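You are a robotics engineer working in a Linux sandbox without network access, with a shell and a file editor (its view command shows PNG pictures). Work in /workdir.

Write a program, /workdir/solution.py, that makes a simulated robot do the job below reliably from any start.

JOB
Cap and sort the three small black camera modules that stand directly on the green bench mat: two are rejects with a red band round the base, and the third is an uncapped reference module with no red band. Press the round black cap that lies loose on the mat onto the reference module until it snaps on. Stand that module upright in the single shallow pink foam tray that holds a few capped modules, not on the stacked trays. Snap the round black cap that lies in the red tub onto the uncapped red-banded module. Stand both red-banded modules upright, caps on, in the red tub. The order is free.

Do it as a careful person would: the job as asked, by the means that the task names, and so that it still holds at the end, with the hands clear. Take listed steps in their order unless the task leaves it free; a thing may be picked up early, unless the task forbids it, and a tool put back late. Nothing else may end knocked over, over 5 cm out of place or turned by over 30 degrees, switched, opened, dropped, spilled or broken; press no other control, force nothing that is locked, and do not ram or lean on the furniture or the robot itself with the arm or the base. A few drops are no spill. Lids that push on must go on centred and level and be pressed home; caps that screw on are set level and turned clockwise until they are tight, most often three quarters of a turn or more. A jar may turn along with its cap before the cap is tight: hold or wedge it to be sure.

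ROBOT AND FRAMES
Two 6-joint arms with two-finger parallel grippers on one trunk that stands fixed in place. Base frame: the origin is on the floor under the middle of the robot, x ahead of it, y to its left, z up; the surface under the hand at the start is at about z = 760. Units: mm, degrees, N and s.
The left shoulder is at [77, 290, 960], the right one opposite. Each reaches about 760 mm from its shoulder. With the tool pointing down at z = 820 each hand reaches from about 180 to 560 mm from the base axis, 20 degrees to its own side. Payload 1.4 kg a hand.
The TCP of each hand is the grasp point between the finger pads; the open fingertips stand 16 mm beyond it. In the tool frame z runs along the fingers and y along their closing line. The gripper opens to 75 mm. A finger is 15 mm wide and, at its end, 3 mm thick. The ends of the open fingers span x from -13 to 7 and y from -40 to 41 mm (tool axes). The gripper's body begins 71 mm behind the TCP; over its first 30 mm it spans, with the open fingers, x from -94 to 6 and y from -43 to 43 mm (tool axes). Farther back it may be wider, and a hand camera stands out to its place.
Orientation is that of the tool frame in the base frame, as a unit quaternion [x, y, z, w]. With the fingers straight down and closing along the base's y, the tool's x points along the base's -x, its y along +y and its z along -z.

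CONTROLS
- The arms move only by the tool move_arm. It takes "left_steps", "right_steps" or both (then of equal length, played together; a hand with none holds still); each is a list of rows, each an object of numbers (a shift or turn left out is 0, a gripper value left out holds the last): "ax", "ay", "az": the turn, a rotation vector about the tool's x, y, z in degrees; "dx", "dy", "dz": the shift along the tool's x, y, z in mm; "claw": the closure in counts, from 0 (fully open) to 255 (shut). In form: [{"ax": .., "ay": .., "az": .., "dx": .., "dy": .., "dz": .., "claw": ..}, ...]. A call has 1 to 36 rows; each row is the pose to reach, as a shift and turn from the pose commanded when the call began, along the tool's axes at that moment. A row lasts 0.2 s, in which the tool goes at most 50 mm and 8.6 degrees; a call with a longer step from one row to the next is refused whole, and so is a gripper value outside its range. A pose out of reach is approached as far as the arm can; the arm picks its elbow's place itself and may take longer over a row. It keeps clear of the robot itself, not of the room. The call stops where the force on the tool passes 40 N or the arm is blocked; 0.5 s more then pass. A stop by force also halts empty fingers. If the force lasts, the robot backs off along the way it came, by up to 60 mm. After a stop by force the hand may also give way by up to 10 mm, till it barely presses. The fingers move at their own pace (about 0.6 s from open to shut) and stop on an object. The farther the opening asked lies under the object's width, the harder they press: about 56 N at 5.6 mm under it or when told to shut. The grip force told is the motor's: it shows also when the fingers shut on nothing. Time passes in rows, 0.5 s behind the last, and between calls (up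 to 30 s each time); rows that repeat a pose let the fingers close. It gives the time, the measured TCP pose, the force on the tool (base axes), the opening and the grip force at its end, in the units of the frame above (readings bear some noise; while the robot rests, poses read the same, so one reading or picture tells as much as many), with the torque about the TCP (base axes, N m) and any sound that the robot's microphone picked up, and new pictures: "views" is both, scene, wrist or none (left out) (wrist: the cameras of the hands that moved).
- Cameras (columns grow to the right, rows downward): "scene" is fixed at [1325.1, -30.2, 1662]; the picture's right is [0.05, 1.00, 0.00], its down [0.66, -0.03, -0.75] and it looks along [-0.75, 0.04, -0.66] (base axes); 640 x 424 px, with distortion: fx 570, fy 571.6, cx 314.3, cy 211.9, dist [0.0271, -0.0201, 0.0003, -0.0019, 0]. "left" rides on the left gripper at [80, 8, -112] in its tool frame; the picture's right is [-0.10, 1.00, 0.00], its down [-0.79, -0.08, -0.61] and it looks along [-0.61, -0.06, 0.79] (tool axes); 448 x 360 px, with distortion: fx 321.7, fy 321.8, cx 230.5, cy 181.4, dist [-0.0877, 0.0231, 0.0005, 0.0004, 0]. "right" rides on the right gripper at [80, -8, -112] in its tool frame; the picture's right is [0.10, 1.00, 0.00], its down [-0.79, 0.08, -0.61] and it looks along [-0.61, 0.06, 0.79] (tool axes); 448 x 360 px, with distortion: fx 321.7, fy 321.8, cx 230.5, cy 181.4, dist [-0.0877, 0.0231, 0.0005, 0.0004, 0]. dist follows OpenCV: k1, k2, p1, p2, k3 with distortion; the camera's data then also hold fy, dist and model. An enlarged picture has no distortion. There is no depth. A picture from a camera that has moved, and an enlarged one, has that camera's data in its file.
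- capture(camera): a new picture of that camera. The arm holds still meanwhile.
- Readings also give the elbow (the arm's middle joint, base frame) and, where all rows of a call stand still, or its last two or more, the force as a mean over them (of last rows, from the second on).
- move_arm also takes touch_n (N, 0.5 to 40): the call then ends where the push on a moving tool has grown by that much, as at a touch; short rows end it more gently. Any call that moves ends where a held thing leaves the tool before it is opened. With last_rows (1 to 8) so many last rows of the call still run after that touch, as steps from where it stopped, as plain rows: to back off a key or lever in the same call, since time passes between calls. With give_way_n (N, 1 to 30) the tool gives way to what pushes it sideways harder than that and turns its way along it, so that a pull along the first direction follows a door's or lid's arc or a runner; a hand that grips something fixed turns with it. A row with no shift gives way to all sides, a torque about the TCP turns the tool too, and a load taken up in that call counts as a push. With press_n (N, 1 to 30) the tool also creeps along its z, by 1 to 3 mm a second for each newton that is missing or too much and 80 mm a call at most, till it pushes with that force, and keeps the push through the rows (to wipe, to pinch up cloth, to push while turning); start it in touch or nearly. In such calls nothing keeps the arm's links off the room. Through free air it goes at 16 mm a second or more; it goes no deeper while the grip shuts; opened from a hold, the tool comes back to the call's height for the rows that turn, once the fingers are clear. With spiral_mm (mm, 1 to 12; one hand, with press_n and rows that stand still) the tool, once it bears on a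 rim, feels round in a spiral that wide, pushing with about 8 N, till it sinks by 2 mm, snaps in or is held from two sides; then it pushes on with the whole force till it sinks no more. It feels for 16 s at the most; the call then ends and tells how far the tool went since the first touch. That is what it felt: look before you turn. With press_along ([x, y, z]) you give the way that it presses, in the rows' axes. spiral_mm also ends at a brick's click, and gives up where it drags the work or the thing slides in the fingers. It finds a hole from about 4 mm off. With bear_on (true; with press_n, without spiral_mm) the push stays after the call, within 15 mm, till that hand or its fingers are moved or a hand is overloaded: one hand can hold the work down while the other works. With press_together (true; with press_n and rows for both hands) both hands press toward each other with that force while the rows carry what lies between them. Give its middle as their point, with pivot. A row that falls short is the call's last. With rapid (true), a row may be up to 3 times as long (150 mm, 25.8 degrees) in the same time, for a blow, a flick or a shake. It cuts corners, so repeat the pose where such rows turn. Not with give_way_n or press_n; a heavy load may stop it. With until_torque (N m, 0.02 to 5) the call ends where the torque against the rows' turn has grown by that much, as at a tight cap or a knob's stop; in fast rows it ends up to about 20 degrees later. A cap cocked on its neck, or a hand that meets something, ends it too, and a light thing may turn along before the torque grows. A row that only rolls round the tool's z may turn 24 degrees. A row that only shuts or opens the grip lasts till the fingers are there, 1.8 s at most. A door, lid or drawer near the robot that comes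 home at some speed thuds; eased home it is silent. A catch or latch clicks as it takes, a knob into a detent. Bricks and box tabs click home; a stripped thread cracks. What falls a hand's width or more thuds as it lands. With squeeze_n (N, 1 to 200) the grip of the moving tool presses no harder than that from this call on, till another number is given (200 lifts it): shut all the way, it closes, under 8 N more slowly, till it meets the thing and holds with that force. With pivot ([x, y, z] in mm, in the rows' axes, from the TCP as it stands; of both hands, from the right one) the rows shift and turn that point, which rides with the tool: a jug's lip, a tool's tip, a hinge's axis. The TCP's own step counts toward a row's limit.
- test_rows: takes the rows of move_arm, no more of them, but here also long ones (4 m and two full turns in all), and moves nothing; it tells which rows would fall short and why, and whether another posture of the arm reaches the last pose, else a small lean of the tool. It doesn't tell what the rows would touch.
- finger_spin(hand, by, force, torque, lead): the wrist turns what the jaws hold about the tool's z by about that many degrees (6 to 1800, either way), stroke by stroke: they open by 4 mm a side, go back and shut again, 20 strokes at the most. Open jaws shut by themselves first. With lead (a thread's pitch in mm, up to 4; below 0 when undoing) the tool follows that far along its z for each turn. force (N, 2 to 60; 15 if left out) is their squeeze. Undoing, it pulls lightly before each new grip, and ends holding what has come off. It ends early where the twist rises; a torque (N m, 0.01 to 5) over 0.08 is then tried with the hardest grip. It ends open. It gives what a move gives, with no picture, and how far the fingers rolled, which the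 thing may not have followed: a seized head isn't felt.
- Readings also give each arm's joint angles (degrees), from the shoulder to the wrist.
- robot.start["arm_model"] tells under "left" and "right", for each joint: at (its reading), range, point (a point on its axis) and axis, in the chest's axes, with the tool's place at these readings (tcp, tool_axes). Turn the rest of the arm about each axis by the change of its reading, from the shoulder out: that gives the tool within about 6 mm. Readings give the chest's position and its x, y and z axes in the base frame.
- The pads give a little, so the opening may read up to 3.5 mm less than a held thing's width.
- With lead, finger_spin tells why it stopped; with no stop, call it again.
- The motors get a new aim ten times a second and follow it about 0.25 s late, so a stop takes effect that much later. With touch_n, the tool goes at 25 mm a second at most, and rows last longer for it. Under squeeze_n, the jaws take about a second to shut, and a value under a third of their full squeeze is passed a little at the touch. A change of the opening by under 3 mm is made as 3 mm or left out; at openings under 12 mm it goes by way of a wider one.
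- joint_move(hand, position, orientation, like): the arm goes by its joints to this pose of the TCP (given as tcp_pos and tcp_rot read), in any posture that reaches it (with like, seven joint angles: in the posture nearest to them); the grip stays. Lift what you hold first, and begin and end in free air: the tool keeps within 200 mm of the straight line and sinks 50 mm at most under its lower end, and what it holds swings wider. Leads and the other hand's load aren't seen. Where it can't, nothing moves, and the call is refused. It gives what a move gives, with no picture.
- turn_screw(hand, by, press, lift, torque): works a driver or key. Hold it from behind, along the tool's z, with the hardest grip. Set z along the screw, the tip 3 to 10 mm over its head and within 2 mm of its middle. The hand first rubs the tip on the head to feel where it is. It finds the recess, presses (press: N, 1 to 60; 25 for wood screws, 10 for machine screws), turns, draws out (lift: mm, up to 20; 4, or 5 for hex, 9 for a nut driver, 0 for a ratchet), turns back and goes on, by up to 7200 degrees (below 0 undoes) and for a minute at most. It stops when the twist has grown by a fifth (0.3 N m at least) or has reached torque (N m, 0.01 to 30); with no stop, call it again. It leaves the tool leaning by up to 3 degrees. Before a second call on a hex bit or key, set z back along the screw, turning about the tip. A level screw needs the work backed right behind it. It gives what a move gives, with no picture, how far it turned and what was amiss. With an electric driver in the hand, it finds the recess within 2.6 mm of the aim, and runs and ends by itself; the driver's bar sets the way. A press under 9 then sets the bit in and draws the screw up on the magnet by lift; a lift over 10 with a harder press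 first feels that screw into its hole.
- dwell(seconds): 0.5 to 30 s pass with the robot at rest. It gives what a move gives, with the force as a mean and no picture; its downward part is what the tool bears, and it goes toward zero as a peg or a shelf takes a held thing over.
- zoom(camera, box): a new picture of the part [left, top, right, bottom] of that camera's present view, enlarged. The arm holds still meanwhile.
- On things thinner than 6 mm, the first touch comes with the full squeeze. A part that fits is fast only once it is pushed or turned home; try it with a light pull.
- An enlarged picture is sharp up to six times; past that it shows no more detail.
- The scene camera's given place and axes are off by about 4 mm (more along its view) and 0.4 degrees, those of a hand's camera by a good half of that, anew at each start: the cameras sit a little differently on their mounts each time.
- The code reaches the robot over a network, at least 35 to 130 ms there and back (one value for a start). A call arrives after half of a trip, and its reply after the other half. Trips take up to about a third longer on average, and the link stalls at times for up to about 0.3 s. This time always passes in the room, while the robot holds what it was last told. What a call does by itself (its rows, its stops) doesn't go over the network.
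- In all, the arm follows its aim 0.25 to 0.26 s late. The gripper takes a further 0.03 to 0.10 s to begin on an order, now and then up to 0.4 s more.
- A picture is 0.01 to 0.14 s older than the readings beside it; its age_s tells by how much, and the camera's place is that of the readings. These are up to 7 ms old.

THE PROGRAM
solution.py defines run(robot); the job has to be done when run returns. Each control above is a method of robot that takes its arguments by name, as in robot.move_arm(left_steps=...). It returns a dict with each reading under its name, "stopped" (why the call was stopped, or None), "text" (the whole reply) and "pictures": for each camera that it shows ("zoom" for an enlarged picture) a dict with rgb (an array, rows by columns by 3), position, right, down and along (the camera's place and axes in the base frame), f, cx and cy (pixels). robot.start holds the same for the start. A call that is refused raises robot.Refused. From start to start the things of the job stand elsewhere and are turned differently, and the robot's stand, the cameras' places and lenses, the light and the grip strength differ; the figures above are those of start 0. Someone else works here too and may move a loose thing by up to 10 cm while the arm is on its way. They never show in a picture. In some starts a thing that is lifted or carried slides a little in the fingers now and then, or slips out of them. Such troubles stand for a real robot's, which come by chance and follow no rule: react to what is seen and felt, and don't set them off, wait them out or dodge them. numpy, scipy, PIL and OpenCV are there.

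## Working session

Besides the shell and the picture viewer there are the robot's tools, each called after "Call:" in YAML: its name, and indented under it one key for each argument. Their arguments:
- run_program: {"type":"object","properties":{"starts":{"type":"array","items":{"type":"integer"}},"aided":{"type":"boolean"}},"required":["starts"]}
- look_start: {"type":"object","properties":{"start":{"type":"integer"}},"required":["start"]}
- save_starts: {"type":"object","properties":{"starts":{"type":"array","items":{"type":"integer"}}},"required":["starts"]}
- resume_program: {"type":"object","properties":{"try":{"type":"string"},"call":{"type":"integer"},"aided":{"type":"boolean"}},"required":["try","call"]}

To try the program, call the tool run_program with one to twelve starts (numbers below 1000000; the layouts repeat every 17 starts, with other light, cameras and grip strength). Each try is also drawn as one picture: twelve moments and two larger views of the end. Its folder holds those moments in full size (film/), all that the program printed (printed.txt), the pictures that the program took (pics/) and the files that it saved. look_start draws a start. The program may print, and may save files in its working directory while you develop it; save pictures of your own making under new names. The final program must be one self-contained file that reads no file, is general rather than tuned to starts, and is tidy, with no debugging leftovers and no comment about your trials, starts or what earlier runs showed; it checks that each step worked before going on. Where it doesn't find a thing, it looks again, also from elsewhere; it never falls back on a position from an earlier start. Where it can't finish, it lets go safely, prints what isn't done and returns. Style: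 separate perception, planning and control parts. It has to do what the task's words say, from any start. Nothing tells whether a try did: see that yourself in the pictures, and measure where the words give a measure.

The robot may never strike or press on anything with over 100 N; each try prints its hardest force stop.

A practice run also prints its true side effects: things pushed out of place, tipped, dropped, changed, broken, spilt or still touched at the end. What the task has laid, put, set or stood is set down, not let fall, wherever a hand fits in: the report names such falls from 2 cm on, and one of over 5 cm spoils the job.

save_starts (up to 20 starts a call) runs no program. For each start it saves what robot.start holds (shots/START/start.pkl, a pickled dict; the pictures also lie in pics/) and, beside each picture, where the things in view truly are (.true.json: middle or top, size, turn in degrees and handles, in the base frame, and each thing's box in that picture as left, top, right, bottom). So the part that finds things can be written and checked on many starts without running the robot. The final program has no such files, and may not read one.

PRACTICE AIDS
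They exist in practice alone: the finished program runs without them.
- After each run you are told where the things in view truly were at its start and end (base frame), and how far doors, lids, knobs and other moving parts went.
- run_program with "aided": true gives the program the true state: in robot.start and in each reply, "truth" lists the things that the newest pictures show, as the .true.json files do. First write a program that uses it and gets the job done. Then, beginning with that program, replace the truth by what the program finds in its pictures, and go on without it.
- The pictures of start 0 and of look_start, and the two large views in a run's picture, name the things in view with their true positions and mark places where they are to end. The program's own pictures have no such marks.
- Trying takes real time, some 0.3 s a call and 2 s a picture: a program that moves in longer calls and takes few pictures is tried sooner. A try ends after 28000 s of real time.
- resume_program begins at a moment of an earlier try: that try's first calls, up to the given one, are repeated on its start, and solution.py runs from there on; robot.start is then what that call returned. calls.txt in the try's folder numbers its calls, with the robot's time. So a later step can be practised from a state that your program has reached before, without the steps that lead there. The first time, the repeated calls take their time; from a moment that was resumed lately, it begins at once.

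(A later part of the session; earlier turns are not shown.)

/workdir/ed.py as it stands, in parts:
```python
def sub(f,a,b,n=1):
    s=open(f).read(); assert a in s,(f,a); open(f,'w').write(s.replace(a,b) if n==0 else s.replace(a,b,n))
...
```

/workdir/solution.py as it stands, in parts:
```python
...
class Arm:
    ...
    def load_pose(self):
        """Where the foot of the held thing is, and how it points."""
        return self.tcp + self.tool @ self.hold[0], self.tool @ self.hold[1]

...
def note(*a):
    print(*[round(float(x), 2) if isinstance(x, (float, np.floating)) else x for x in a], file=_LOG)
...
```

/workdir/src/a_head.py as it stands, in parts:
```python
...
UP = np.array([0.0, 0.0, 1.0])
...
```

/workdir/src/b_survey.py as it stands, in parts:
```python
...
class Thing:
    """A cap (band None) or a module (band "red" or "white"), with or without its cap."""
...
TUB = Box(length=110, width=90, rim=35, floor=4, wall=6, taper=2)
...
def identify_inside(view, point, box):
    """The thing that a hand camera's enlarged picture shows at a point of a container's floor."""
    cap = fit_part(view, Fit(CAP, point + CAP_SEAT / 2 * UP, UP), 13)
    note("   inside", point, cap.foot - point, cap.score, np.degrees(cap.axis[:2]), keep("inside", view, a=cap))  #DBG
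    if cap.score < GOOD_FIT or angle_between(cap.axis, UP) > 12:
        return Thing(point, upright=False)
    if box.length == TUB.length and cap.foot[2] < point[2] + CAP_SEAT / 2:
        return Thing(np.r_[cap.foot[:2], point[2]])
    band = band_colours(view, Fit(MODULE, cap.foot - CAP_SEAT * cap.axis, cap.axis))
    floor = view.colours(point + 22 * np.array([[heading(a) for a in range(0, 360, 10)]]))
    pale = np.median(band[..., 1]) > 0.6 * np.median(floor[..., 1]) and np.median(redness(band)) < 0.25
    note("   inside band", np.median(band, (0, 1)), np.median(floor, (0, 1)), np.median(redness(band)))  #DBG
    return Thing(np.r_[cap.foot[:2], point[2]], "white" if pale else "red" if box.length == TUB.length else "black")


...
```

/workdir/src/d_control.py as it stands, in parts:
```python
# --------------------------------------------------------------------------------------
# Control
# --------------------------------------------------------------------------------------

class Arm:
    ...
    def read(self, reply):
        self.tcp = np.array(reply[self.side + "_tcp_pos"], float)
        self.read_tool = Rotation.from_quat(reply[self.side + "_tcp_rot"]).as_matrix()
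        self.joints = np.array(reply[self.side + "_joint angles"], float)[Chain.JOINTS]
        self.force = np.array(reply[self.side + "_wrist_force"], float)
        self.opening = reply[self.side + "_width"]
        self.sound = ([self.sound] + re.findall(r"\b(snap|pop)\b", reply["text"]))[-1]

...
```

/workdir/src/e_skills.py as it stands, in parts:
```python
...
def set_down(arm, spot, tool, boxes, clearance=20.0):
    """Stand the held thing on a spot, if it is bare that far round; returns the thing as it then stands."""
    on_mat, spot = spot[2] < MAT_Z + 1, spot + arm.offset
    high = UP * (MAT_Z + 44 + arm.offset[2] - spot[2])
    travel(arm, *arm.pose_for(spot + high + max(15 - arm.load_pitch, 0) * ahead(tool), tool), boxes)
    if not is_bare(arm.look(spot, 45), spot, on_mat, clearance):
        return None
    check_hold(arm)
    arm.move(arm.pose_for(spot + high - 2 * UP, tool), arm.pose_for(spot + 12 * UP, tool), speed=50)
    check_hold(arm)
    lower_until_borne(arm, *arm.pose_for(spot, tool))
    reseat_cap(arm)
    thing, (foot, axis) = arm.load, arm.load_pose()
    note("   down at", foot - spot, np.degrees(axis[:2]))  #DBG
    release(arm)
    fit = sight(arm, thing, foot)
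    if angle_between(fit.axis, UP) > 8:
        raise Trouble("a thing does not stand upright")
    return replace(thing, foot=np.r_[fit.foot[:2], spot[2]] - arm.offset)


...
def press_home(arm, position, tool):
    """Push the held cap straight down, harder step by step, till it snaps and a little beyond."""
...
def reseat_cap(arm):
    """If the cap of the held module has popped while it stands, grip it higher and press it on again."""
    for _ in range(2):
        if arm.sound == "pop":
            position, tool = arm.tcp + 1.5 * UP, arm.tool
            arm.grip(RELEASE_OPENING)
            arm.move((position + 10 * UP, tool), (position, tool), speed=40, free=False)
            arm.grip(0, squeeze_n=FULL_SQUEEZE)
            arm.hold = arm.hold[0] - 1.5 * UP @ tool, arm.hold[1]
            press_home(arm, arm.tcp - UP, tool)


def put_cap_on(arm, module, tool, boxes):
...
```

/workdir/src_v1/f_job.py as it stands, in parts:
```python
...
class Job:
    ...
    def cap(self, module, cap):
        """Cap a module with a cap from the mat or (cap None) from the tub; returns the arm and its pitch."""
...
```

```bash
cd /workdir; cat src/f_job.py src/z_debug.py src/x_drop.py; sed -n 150,400p runs/021_start1012/dbg.txt | grep -v "stops so far" | head -60
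```

```text
# --------------------------------------------------------------------------------------
# The job
# --------------------------------------------------------------------------------------

class Job:
    """Looks at the bench, does the next thing that is left to do, and looks again."""

    def __init__(self, robot):
        self.robot = robot
        self.arms = [Arm(robot, "left"), Arm(robot, "right")]
        self.bench = None
        self.in_tub = None        # what a hand's camera has seen in the tub, while that holds
        self.in_tray = None       # the reference module, where it was stood in the tray
        self.last_place = None    # where a hand was when a step went wrong
        self.failures = 0         # how often in a row a step has gone wrong; varies the next approach

    # Looking

    def survey(self):
        last, self.bench = self.bench, Bench(self.robot)
        tub = self.bench.tub
        if last is None or apart(last.tub.foot, tub.foot) > 8 or abs((last.tub.yaw - tub.yaw + 90) % 180 - 90) > 9:
            self.in_tub = None
        self.bench.things += self.in_tub or []

    def look_closer(self, point):
        """Have a hand's camera add to the survey round a point."""
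        seen = look_round(self.use(self.handiest(point)), point, self.bench)
        stale = [thing for thing in self.bench.things if any(apart(thing.foot, new.foot) < 20 for new in seen)]
        if self.bench.box_at(point) is self.bench.tub:
            stale, self.in_tub = self.in_tub or [], seen
        self.bench.things = [thing for thing in self.bench.things if thing not in stale] + seen

    def seek(self, *kinds, wanted=lambda thing: True):
        """A thing of one of these kinds; where the survey has none, the hands' cameras search."""
        places = [thing.foot for thing in self.bench.find(None)]
        places += [np.array([x, y, MAT_Z]) for y in (-330, -200, -70, 70, 200) for x in (270, 400)]
        for place in places + [self.bench.tub.foot, None]:
            for thing in filter(wanted, self.bench.find(*kinds)):
                return thing
            if place is not None:
                self.look_closer(place)
        raise Trouble("a thing is nowhere to be found")

    # Choosing hands and postures

    def handiest(self, *points):
        return min(self.arms, key=lambda arm: awkwardness(arm.chain, *points))

    def use(self, arm):
        """Take the other arm out of this one's way."""
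        park(self.arms[arm is self.arms[0]])
        return arm

    def tool_at(self, arm, thing, pitch, opening=GRASP_OPENING, farthest=math.inf):
        """The best orientation in which an arm gets at a thing, or None."""
        if strain(arm.chain, thing.foot, pitch) < 85 and reach(arm.chain, thing.foot) <= farthest:
            twist = (0, 0, 35, -35)[self.failures % 4] * (thing.on_mat and abs(pitch) < 20)
            for tcp, tool in grasp_options(arm.chain, thing, pitch, opening, self.bench, twist):
                if arm.keeps_clear(tcp + arm.offset, tool):
                    return tool
        return None

    # Moving things

    def pick(self, arm, thing, tool):
        foot = close_in(self.use(arm), thing, tool, self.bench.boxes)
        if self.bench.box_at(thing.foot) is self.bench.tub:
            self.in_tub = None
        take(arm, thing, foot, tool)
        self.bench.things.remove(thing)

    def put(self, arm, spots, clearance=20.0):
        """Stand the load on the first of the spots that the arm reaches and finds bare."""
        for spot in spots:
            tool = self.tool_at(arm, replace(arm.load, foot=spot), arm.load_pitch, RELEASE_OPENING)
            if tool is None:
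                continue
            if self.bench.box_at(spot) is self.bench.tub:
                middle = self.bench.tub.foot + arm.offset + 46 * UP - 5 * ahead(tool)
                travel(arm, *arm.pose_for(middle, tool), self.bench.boxes)
                see_tub(arm, self.bench.tub)
            thing = set_down(arm, spot, tool, self.bench.boxes, clearance)
            if thing is not None:
                return thing
        raise Trouble("there is no free place")

    def put_on_mat(self, arm, taker, pitch=0.0):
        """Stand the load where the taker gets at it well with its fingers so pitched."""
        spots = mat_spots(self.bench, arm.tcp - arm.offset, lambda spot: (
            4 * strain(arm.chain, spot, arm.load_pitch) + 2 * strain(taker.chain, spot, pitch)
            + 0.3 * max(reach(taker.chain, spot) - 380 - 3 * pitch, 0)))
        spots.sort(key=lambda spot: self.tool_at(taker, replace(arm.load, foot=spot), pitch) is None)
        self.put(arm, spots)

    def bring_near(self, thing, taker, pitch=0.0):
        """Have whichever arm gets at a thing stand it where the taker does."""
        for arm in sorted(self.arms, key=lambda arm: awkwardness(arm.chain, thing.foot)):
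            for lean in (least_pitch(arm.chain, thing.foot), -15.0, -28.0):
                tool = self.tool_at(arm, thing, lean)
                if tool is not None:
                    self.pick(arm, thing, tool)
                    self.put_on_mat(arm, taker, pitch)
                    return
        raise Trouble("no arm gets at a thing")

    def join(self, cap, module):
        """Snap a cap onto a module and return the arm that holds it, or first bring one of them near."""
        arm = self.handiest(cap.foot, module.foot)
        if reach(arm.chain, cap.foot) > HANDY_REACH:
            arm = self.handiest(cap.foot)
        pitch, tools = least_pitch(arm.chain, cap.foot, module.foot), {}
        for thing, opening in ((module, RELEASE_OPENING), (cap, GRASP_OPENING)):
            tools[thing] = self.tool_at(arm, thing, pitch, opening, HANDY_REACH)
            if tools[thing] is None:
                self.bring_near(thing, arm)
                return None
        self.pick(arm, cap, tools[cap])
        put_cap_on(arm, module, tools[module], self.bench.boxes)
        self.bench.things.remove(module)
        return arm

    # The steps

    def reference_step(self):
        """The next step toward the capped reference module in the tray; tells if it is there."""
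        if self.in_tray is not None:
            if self.bench.shows(self.robot, self.in_tray):
                return True
            self.look_closer(self.in_tray.foot)
            if any(apart(seen.foot, self.in_tray.foot) < 30 for seen in self.bench.find(CAPPED_REFERENCE)):
                return True
            self.in_tray = None
        tray = self.bench.tray
        taker = min(self.arms, key=lambda arm: reach(arm.chain, tray.foot))
        module = self.seek(BARE_REFERENCE, CAPPED_REFERENCE)
        if not module.has_cap:
            arm = self.join(self.seek(LOOSE_CAP, wanted=lambda cap: cap.on_mat), module)
            if arm is not None:
                self.put_on_mat(arm, taker, TRAY_PITCH)
            return False
        tool = self.tool_at(taker, module, TRAY_PITCH) if reach(taker.chain, module.foot) > 350 else None
        if tool is None:
            self.bring_near(module, taker, TRAY_PITCH)
        else:
            self.pick(taker, module, tool)
            self.in_tray = self.put(taker, tray_spots(taker.chain, tray))
        return False

    def stand_in_tub(self, arm):
        self.in_tub = None
        self.put(arm, tub_spots(arm.chain, arm.load, arm.load_pitch, self.bench), clearance=14.0)

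    def reject_step(self):
        """The next step toward both capped rejects in the tub; tells if they are there."""
        tub = self.bench.tub
        taker = self.handiest(tub.foot)
        if self.in_tub is None:
            self.look_closer(tub.foot)
        if sum(thing.kind == CAPPED_REJECT for thing in self.in_tub) == 2:
            return True
        caps = [thing for thing in self.in_tub if thing.kind == LOOSE_CAP]
        kinds = (BARE_REJECT,) if caps else (BARE_REJECT, CAPPED_REJECT)
        module = self.seek(*kinds, wanted=lambda thing: thing.kind == BARE_REJECT or thing not in self.in_tub)
        if not module.has_cap:
            arm = self.join(caps[0] if caps else self.seek(LOOSE_CAP), module)
            if arm is taker:
                self.stand_in_tub(arm)
            elif arm is not None:
                self.put_on_mat(arm, taker)
            return False
        tool = self.tool_at(taker, module, least_pitch(taker.chain, module.foot, tub.foot), farthest=HANDY_REACH)
        if tool is None:
            self.bring_near(module, taker)
        else:
            self.pick(taker, module, tool)
            self.stand_in_tub(taker)
        return False

    def clear_hands(self):
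        """Put down what a hand still holds, and take both hands aside."""
        for arm in sorted(self.arms, key=lambda arm: arm.load is None):
            if not arm.holds:
                arm.load = None
            if not arm.anchored:
                arm.move((arm.tcp + UP * np.clip(MAT_Z + 60 - arm.tcp[2], 0, 25), arm.tool), speed=50)
                arm.anchor()
            if arm.load is not None:
                self.put_on_mat(arm, arm, arm.load_pitch)
            park(arm)

    def work_at(self, step):
        """Repeat a step until it tells that its part of the job is done."""
        self.failures = 0
        for _ in range(24):
            try:
                self.clear_hands()
                self.survey()
                if self.failures and self.last_place is not None:
                    place, self.last_place = self.last_place, None
                    self.look_closer(place)
                if step():
                    return True
                self.failures = 0
            except (Trouble, self.robot.Refused) as trouble:
                print(f"Setback: {trouble}")
                note("SETBACK", trouble)  #DBG
                self.note_setback()
                if self.failures == 6:
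                    break
        return False

    def note_setback(self):
        self.failures += 1
        for arm in self.arms:
            if self.bench is not None and not is_parked(arm):
                self.last_place = arm.tcp + TIP * arm.tool[:, 2] - arm.offset
                if self.bench.tub.outside(self.last_place) < 40:
                    self.in_tub = None

    def let_go(self):
        """End with empty hands, clear of everything, whatever has gone wrong."""
        for arm in self.arms:
            for action in (put_down_here, park):
                try:
                    action(arm)
                except (Trouble, self.robot.Refused) as trouble:
                    print(f"Setback: {trouble}")

    def run(self):
        reference_done = self.work_at(self.reference_step)
        rejects_done = self.work_at(self.reject_step)
        reference_done = reference_done and self.work_at(self.reference_step)
        self.let_go()
        if not reference_done:
            print("Not done: the reference module does not stand capped in the foam tray.")
        if not rejects_done:
            print("Not done: the two rejects do not both stand capped in the red tub.")
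        if reference_done and rejects_done:
            print("Done: the reference module stands in the foam tray and both rejects in the red tub.")


def run(robot):
    Job(robot).run()
import pickle
np.set_printoptions(suppress=True, precision=2, linewidth=200)
_LOG = open("dbg.txt", "w", buffering=1)
_REC = []
def note(*a):
    print(*[round(float(x), 2) if isinstance(x, (float, np.floating)) else x for x in a], file=_LOG)
def log_move(arm, reply):
    extra = [l for l in reply["text"].split("\n") if not l.startswith(("left_", "right_", "chest", "time_s")) and "joints allow" not in l]
    if extra or reply["stopped"]:
        note("   !!", reply["time_s"], extra, reply["stopped"])
    _REC.append(("move", arm.side, arm.aim, {k: v for k, v in reply.items() if k != "pictures"}))
    arm.time = reply["time_s"]
def log_follow(arm, goal):
    note("    mv", arm.side[0], arm.time, goal[0].round(1), "err", (arm.tcp - goal[0]).round(1), np.degrees(turn_vector(arm.tool @ goal[1].T)).round(1), "F", arm.force, "w", arm.opening)
def keep(tag, view, **kw):
    v = View.__new__(View); v.__dict__.update(view.__dict__); v._tones = {}
    kw = {k: (dict(shape="CAP" if x.shape is CAP else "MODULE", foot=x.foot, axis=x.axis, score=x.score) if isinstance(x, Fit) else x) for k, x in kw.items()}
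    _REC.append(("view", tag, dict(v.__dict__), kw))
    return len(_REC) - 1
def truth_things(s):
    T = s['truth']; out = {}
    caps = [t for t in T if t['name'] == 'round cap']
    for t in T:
        c = t.get('centre')
        if t['name'] == 'reference module': out['ref'] = np.r_[c[:2], 760.]
        if t['name'].startswith('red-banded'):
            out['ngcap' if any(apart(x['centre'], c) < 3 for x in caps) else 'ng'] = np.r_[c[:2], 760.]
        if t['name'] == 'round cap' and c[2] < 768: out['cap'] = np.r_[c[:2], 760.]
        if t['name'] == 'round cap' and 768 < c[2] < 772: out['tubcap'] = np.r_[c[:2], 764.]
    return out
_run = run
def run(robot):
    try:
        _run(robot)
    finally:
        pickle.dump(_REC, open("rec.pkl", "wb"))
import random
_DROP = dict(n=0)
def run(robot):
    rng = random.Random(int(robot.start["pictures"]["scene"]["rgb"].sum()))
    job = Job(robot); real = robot.move_arm
    class R:
        def __getattr__(self, k): return getattr(robot, k)
        def move_arm(self, **kw):
            side = "left" if "left_steps" in kw else "right"; arm = job.arms[side == "right"]; rows = kw[side + "_steps"] = list(kw[side + "_steps"])
            far = math.hypot(rows[-1]["dx"], rows[-1]["dy"]) if len(rows) > 3 else 0
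            if arm.load is not None and arm.holds and far > 60 and arm.load_pose()[0][2] > MAT_Z + 25 and _DROP["n"] < 2 and rng.random() < 0.3:
                _DROP["n"] += 1; k = rng.randrange(len(rows) - 1)
                for i, r in enumerate(rows):
                    if i >= k: r["claw"] = 160 if i < k + 2 else 255
                rows += [dict(rows[-1], claw=255)] * 3 if len(rows) < 33 else []
                r = real(**kw); T = r.get("truth") or []; T = T["things"] if isinstance(T, dict) else T
                note("DROP", r["time_s"], arm.load.kind, k, len(rows), r[side + "_width"])
                print("DROP", arm.load.kind)
                return r
            return real(**kw)
    for arm in job.arms: arm.robot = R()
    job.run()
    mv l 130.6 [374.6  70.8 816.1] err [ 0.4 -0.5  0.4] [ 0.  -0.2  0.1] F [ 2.4 -1.9 -2.9] w 23.5
   locate white True [383.11  64.29 792.29] off [ 0.42 -0.43  0.56] tilt [-0.16 -0.03] 0.48 white 124
   hold [ 5.24 -0.1  25.7 ] [-0.55 -0.   -0.83] 23.5
    mv l 132.2 [375.   70.3 832.7] err [0.2 0.1 0. ] [0. 0. 0.] F [-0.3 -0.9 -2.8] w 23.5
    mv l 135.2 [623.  109.  830.8] err [ 0.4  1.7 -3.6] [0.2 0.  0.1] F [-7.6  2.4  0.4] w 23.5
   bare [632.29 105.64 770.45] 317 1.0 127
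   locate white True [632.99 106.87 803.35] off [ 0.32 -0.56  0.47] tilt [ 0.34 -0.04] 0.53 red 128
   hold [ 4.58 -0.52 25.58] [-0.56 -0.   -0.83] 23.5
    mv l 137.2 [622.6 109.6 806.2] err [ 1.5 -3.3  2.8] [-0.4 -0.5 -0.1] F [-1.4  0.7  2.7] w 23.5
   locate white True [634.2  102.52 785.38] off [0.15 0.37 0.03] tilt [ 0.01 -0.  ] 0.51 red 130
   hold [ 4.54 -0.12 25.56] [-0.56 -0.   -0.83] 23.5
    mv l 139.6 [622.4 109.2 784.2] err [ 4.1 -0.4 10.2] [-0.2 -1.1 -0. ] F [-8.9  2.2  4.3] w 23.5
   down at [ 4.57 -0.5   0.42] [-1.14  0.21]
    mv l 140.3 [626.5 108.8 794.7] err [0.4 0.4 0.6] [-0.1 -0.1  0.2] F [ 1.8 -1.   1.8] w 23.5
    mv l 143.3 [626.2 109.6 824.3] err [-0.8  1.1 -2.6] [0.1 0.2 0.1] F [-0.4 -0.3 -2. ] w 35.4
   locate white True [636.58 105.79 772.35] off [-0.28  0.65  1.48] tilt [ 0.38 -0.55] 0.6 red 135
    mv l 148.2 [230. 330. 930.] err [0.  1.  0.1] [ 0.2 -0.1  0.1] F [ 3.2 -0.8  0.5] w 35.4
   ident [ 304.36 -160.2   760.  ] 0.42 0.39 None red 139
   ident [283.72 -44.01 760.  ] 0.19 0.36 red None 140
survey [ 297.5 -254.5  760. ] 31.17 0.68 [678.5  46.5 760. ] -0.2 0.55 [([301.0, -159.0], 'red', True, True), ([279.0, -45.0], 'red', False, True)]
   shows [-0.21 -2.41 11.48] 0.43 143
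   ident [ 304.36 -160.2   760.  ] 0.42 0.38 None red 146
   ident [283.72 -44.01 760.  ] 0.19 0.36 red None 147
survey [ 297.5 -254.5  760. ] 31.17 0.68 [678.5  45.5 760. ] -0.2 0.55 [([301.0, -159.0], 'red', True, True), ([279.0, -45.0], 'red', False, True)]
    mv r 156.1 [ 305.4 -253.   851. ] err [-2.5  1.1 -1.1] [ 0.1  0.6 -0.2] F [-3.  -1.6 -0.2] w 75.0
   tub [-2.  7.  0.] -1.17 0.79 151
   offset [-2.  7.  1.] lean [0. 0. 0.]
   inside [ 296.03 -247.5   765.  ] [-0.17 -0.23 -0.51] 0.57 [0.35 2.2 ] 153
   round [ 297.5 -254.5  760. ] [([296.0, -248.0, 765.0], (None, True))]
    mv r 158.9 [ 295.9 -247.7  843. ] err [-1.7 -1.1 -1. ] [-0.4  0.5 -0. ] F [ 1.5  0.3 -0.7] w 75.0
   locate None True [ 296.34 -248.18  765.16] off [ 0.1  -0.84  0.16] tilt [0.11 2.12] 0.64 red 156
   offset [-1.37  9.39  1.24] lean [ 2.12 -0.11  0.  ]
    mv r 160.5 [ 296.5 -245.3  823.2] err [-1.9  0.3 -1.7] [ 0.1  0.2 -0. ] F [-0.6 -1.4  3.1] w 42.1
   fingers [2.09 0.11 0.43] 0.76 159
   locate None True [ 297.93 -244.23  765.17] off [ 1.44  1.11 -0.07] tilt [-0.07 -0.01] 0.66 red 160
    mv r 164.5 [ 297.9 -244.2  782.9] err [-2.3  0.9 -0.9] [ 0.1  0.4 -0. ] F [ 3.2  1.  -0.1] w 42.1
   locate None True [ 297.82 -244.14  764.93] off [-0.03  0.1  -0.23] tilt [-0.15 -0.19] 0.59 red 162
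   grasp miss [1.4  1.92 0.63]
    mv r 167.9 [ 295.  -244.1  810.9] err [-1.4 -0.8 -0.2] [-0.1  0.3  0. ] F [ 0.  -0.1 -2.6] w 23.2
   locate None True [ 295.15 -243.98  794.46] off [0.5  0.21 0.83] tilt [ 0.02 -0.21] 0.54 red 165
   hold [-2.02 -0.09 16.21] [ 0.01  0.   -1.  ] 23.2
    mv r 169.0 [ 293.6 -244.9  823.4] err [-1.3 -0.2  0.7] [-0.   0.1  0. ] F [-3.  -2.7 -1.4] w 23.2
    mv r 171.9 [291.6 -18.7 821.4] err [-3.3  2.  -1. ] [-0.   0.6 -0.3] F [-1.2 -2.4  1.7] w 23.2
   locate red False [277.54 -29.97 763.77] off [0.23 0.1  2.6 ] tilt [-1.36 -1.11] 0.55 red 169
   offset [-2.33 13.47  4.31] lean [ 1.    1.32 -0.03]
    mv r 173.3 [282.1 -24.  813.5] err [-1.8  0.4 -3.9] [-0.5  0.6  0.2] F [ 4.5  3.3 -1.3] w 23.2
   locate red False [277.26 -30.88 764.15] off [ 1.06  0.18 -0.16] tilt [-0.19 -0.06] 0.61 red 171
   locate None True [281.09 -22.5  793.32] off [-0.25 -0.07 -0.02] tilt [0.05 0.21] 0.58 None 172
   hold [-1.8   0.05 16.23] [ 0.01  0.   -1.  ] 23.2
    mv r 176.1 [276.1 -32.2 803.8] err [-1.6  1.  -0.1] [-0.  -0.1 -0. ] F [-2.8 -2.7  0.3] w 23.2
   pair [ 0.01  3.3  23.98] moved [ 1.15 -1.14 -0.57] tilt [-0.08 -0.01] 0.62 0.6 174
    mv r 178.4 [278.  -34.2 803.4] err [-0.9  0.9  0.4] [ 0.2  0.  -0. ] F [-2.7 -3.5  0.6] w 23.2
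    mv r 179.4 [277.1 -33.3 795.4] err [-0.2  0.2  0.2] [ 0.  -0.   0.1] F [-0.3 -0.3  2. ] w 23.2
   touch [ 0.26  0.26 -3.81] n 2 1
    mv r 180.2 [276.9 -33.1 792.4] err [-0.3 -0.1  0.5] [0. 0. 0.] F [0.2 0.4 3.3] w 23.2
    mv r 181.2 [276.6 -33.1 789.6] err [-0.6  0.3  1.5] [0.2 0.  0.1] F [-0.1 -0.2  4.2] w 23.2
   press 1 [-0.59  0.34  1.49] [-0.1 -0.2  4.2]
    mv r 182.2 [276.6 -33.1 789.6] err [-0.3  0.4  1.3] [ 0.1 -0.  -0.2] F [-2.8 -4.5  5.7] w 23.2
   press 4 [-0.29  0.44  1.29] [-2.8 -4.5  5.7]
    mv r 183.2 [276.6 -33.1 789.6] err [-0.4  0.5  0.8] [ 0.1  0.1 -0. ] F [-2.1 -2.5  8.1] w 23.2
```

```bash
cd /workdir; cp -r src src_v3; cat ed.py; python - <<'E'
from ed import *
sub('src/e_skills.py', """            arm.hold = arm.hold[0] - 1.5 * UP @ tool, arm.hold[1]
            press_home(arm, arm.tcp - UP, tool)
""", """            arm.hold = arm.hold[0] - 1.5 * UP @ tool, arm.hold[1]
        if arm.sound == "pop":
            press_home(arm, arm.tcp - UP, arm.tool)
""")
E
head -5 src/e_skills.py; grep -n "def reseat_cap" -A 16 src/e_skills.py; cat runs/021_start1008/printed.txt; ls runs/021_start1008 runs/021_start1008/film; python -m pyflakes --version; python -m flake8 --version
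```

```text
def sub(f,a,b,n=1):
    s=open(f).read(); assert a in s,(f,a); open(f,'w').write(s.replace(a,b) if n==0 else s.replace(a,b,n))
def between(f,a,b,new):
    s=open(f).read(); i=s.index(a); j=s.index(b,i+1) if b else len(s); open(f,'w').write(s[:i]+new+s[j:])
def ahead(tool):
    """The level direction in which the hand's camera looks."""
    return unit(np.cross(tool[:, 1], UP))


269:def reseat_cap(arm):
270-    """If the cap of the held module has popped while it stands, grip it higher and press it on again."""
271-    for _ in range(2):
272-        if arm.sound == "pop":
273-            position, tool = arm.tcp + 1.5 * UP, arm.tool
274-            arm.grip(RELEASE_OPENING)
275-            arm.move((position + 10 * UP, tool), (position, tool), speed=40, free=False)
276-            arm.grip(0, squeeze_n=FULL_SQUEEZE)
277-            arm.hold = arm.hold[0] - 1.5 * UP @ tool, arm.hold[1]
278-        if arm.sound == "pop":
279-            press_home(arm, arm.tcp - UP, arm.tool)
280-
281-
282-def put_cap_on(arm, module, tool, boxes):
283-    """Snap the held cap onto a module; the hand ends holding the capped module in the air."""
284-    capped = replace(module, has_cap=True)
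285-    for _ in range(2):
Done: the reference module stands in the foam tray and both rejects in the red tub.
runs/021_start1008:
calls.txt
dbg.txt
film
film.png
pics
printed.txt
rec.pkl
solution.py

runs/021_start1008/film:
00_0s.png
01_17s.png
02_41s.png
03_57s.png
04_75s.png
05_92s.png
06_111s.png
07_131s.png
08_161s.png
09_192s.png
10_239s.png
11_258s.png
python3.13: No module named pyflakes
python3.13: No module named flake8
```

View /workdir/runs/021_start1008/film.png

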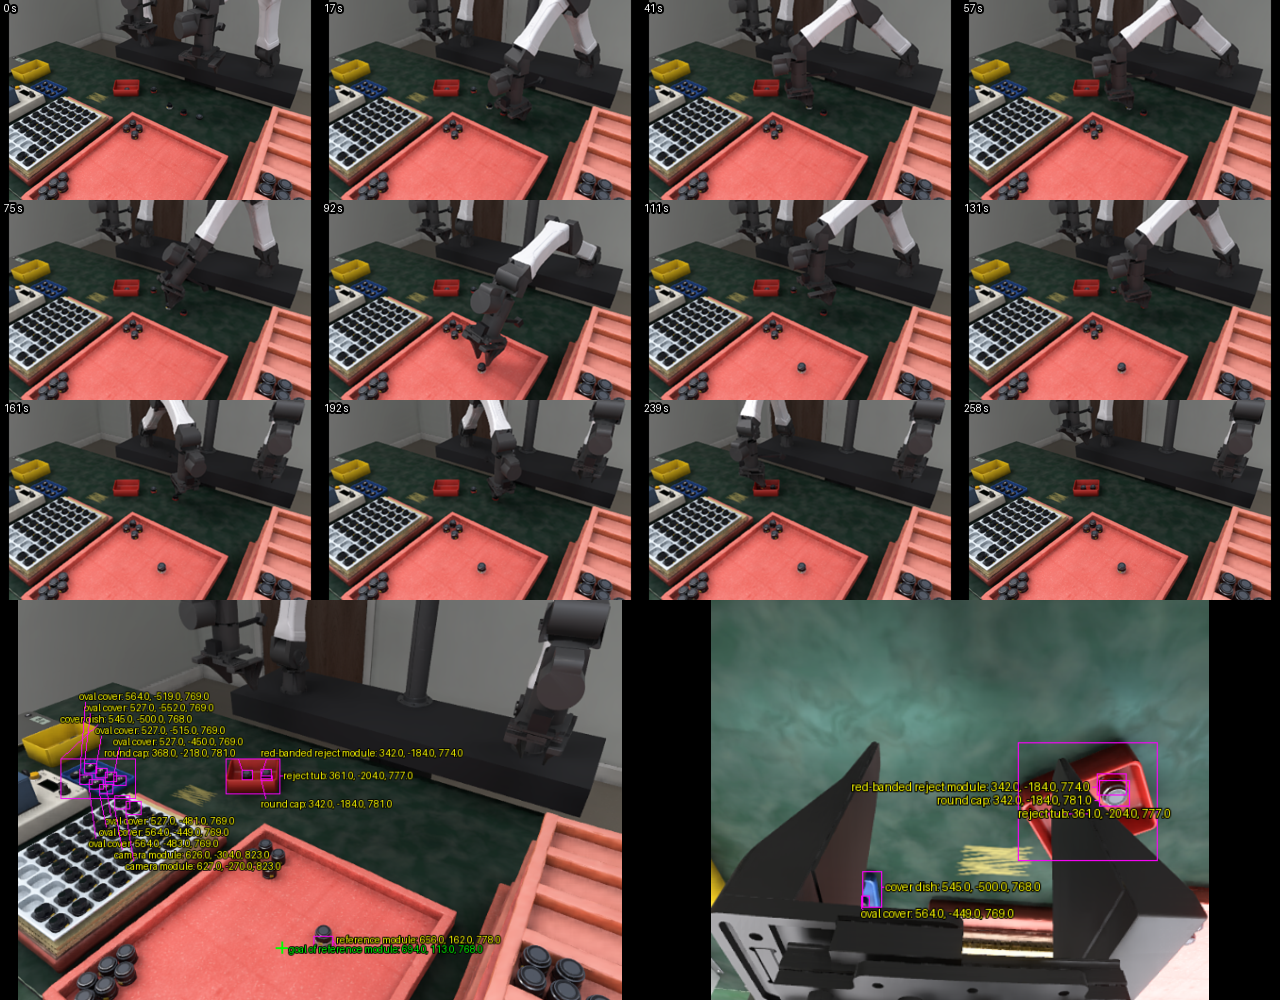

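```bash
cd /workdir; python - <<'E'
from ed import *
sub('src/d_control.py', "# Control\n", "# Control: the arms\n")
sub('src/e_skills.py', "def ahead(tool):", """# --------------------------------------------------------------------------------------
# Control: what a hand does with things
# --------------------------------------------------------------------------------------

def ahead(tool):""")
E
cat > final.sh <<'E'
#!/bin/sh
cd /workdir/src; cat a_head.py b_vision.py b_survey.py c_chain.py c_plan.py d_control.py e_skills.py f_job.py | grep -v '#DBG' > ../solution.py
E
chmod +x final.sh; ./final.sh; python - <<'E'
import ast, re, builtins, collections
s=open('/workdir/solution.py').read(); t=ast.parse(s)
words=collections.Counter(re.findall(r'[A-Za-z_]\w*', s))
names=set()
for n in ast.walk(t):
    if isinstance(n,(ast.FunctionDef,ast.ClassDef)): names.add(n.name)
    if isinstance(n,ast.Name) and isinstance(n.ctx,ast.Store): names.add(n.id)
    if isinstance(n,ast.Attribute) and isinstance(n.ctx,ast.Store): names.add(n.attr)
    if isinstance(n,ast.arg): names.add(n.arg)
    if isinstance(n,ast.alias): names.add(n.asname or n.name)
print('once:',[n for n in names if words[n]<2])
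used={n.id for n in ast.walk(t) if isinstance(n,ast.Name) and isinstance(n.ctx,ast.Load)}
print('undefined:',used-names-set(dir(builtins)))
for f in ast.walk(t):
    if isinstance(f,ast.FunctionDef):
        st={n.id for n in ast.walk(f) if isinstance(n,ast.Name) and isinstance(n.ctx,ast.Store)}|{a.arg for a in f.args.args}
        ld={n.id for n in ast.walk(f) if isinstance(n,ast.Name) and isinstance(n.ctx,ast.Load)}
        if st-ld-{'_','self'}: print(f.name, st-ld-{'_','self'})
print(len(s.split('\n')), max(map(len,s.split('\n'))))
print([ (i+1,len(l)) for i,l in enumerate(s.split('\n')) if len(l)>115])
print(re.findall(r'open\(|pickle|truth|DBG|note\(|keep\(', s))
print([i for i,m in enumerate(re.finditer(r'\n{4,}', s))])
E
```

```text
once: []
undefined: {'trouble'}
set_down {'axis'}
1604 116
[(545, 116)]
[]
[]
```

```bash
cd /workdir; python - <<'E'
from ed import *
sub('src/e_skills.py', """    thing, (foot, axis) = arm.load, arm.load_pose()
    note("   down at", foot - spot, np.degrees(axis[:2]))  #DBG""", """    thing, foot = arm.load, arm.load_pose()[0]
    note("   down at", foot - spot, np.degrees(arm.load_pose()[1][:2]))  #DBG""")
sub('src/b_survey.py', """    return Thing(np.r_[cap.foot[:2], point[2]], "white" if pale else "red" if box.length == TUB.length else "black")
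""", """    other = "red" if box.length == TUB.length else "black"
    return Thing(np.r_[cap.foot[:2], point[2]], "white" if pale else other)
""")
E
./final.sh; python -c "import solution"; cp solution.py tmp/final_1.py
```

```text
(no output)
```

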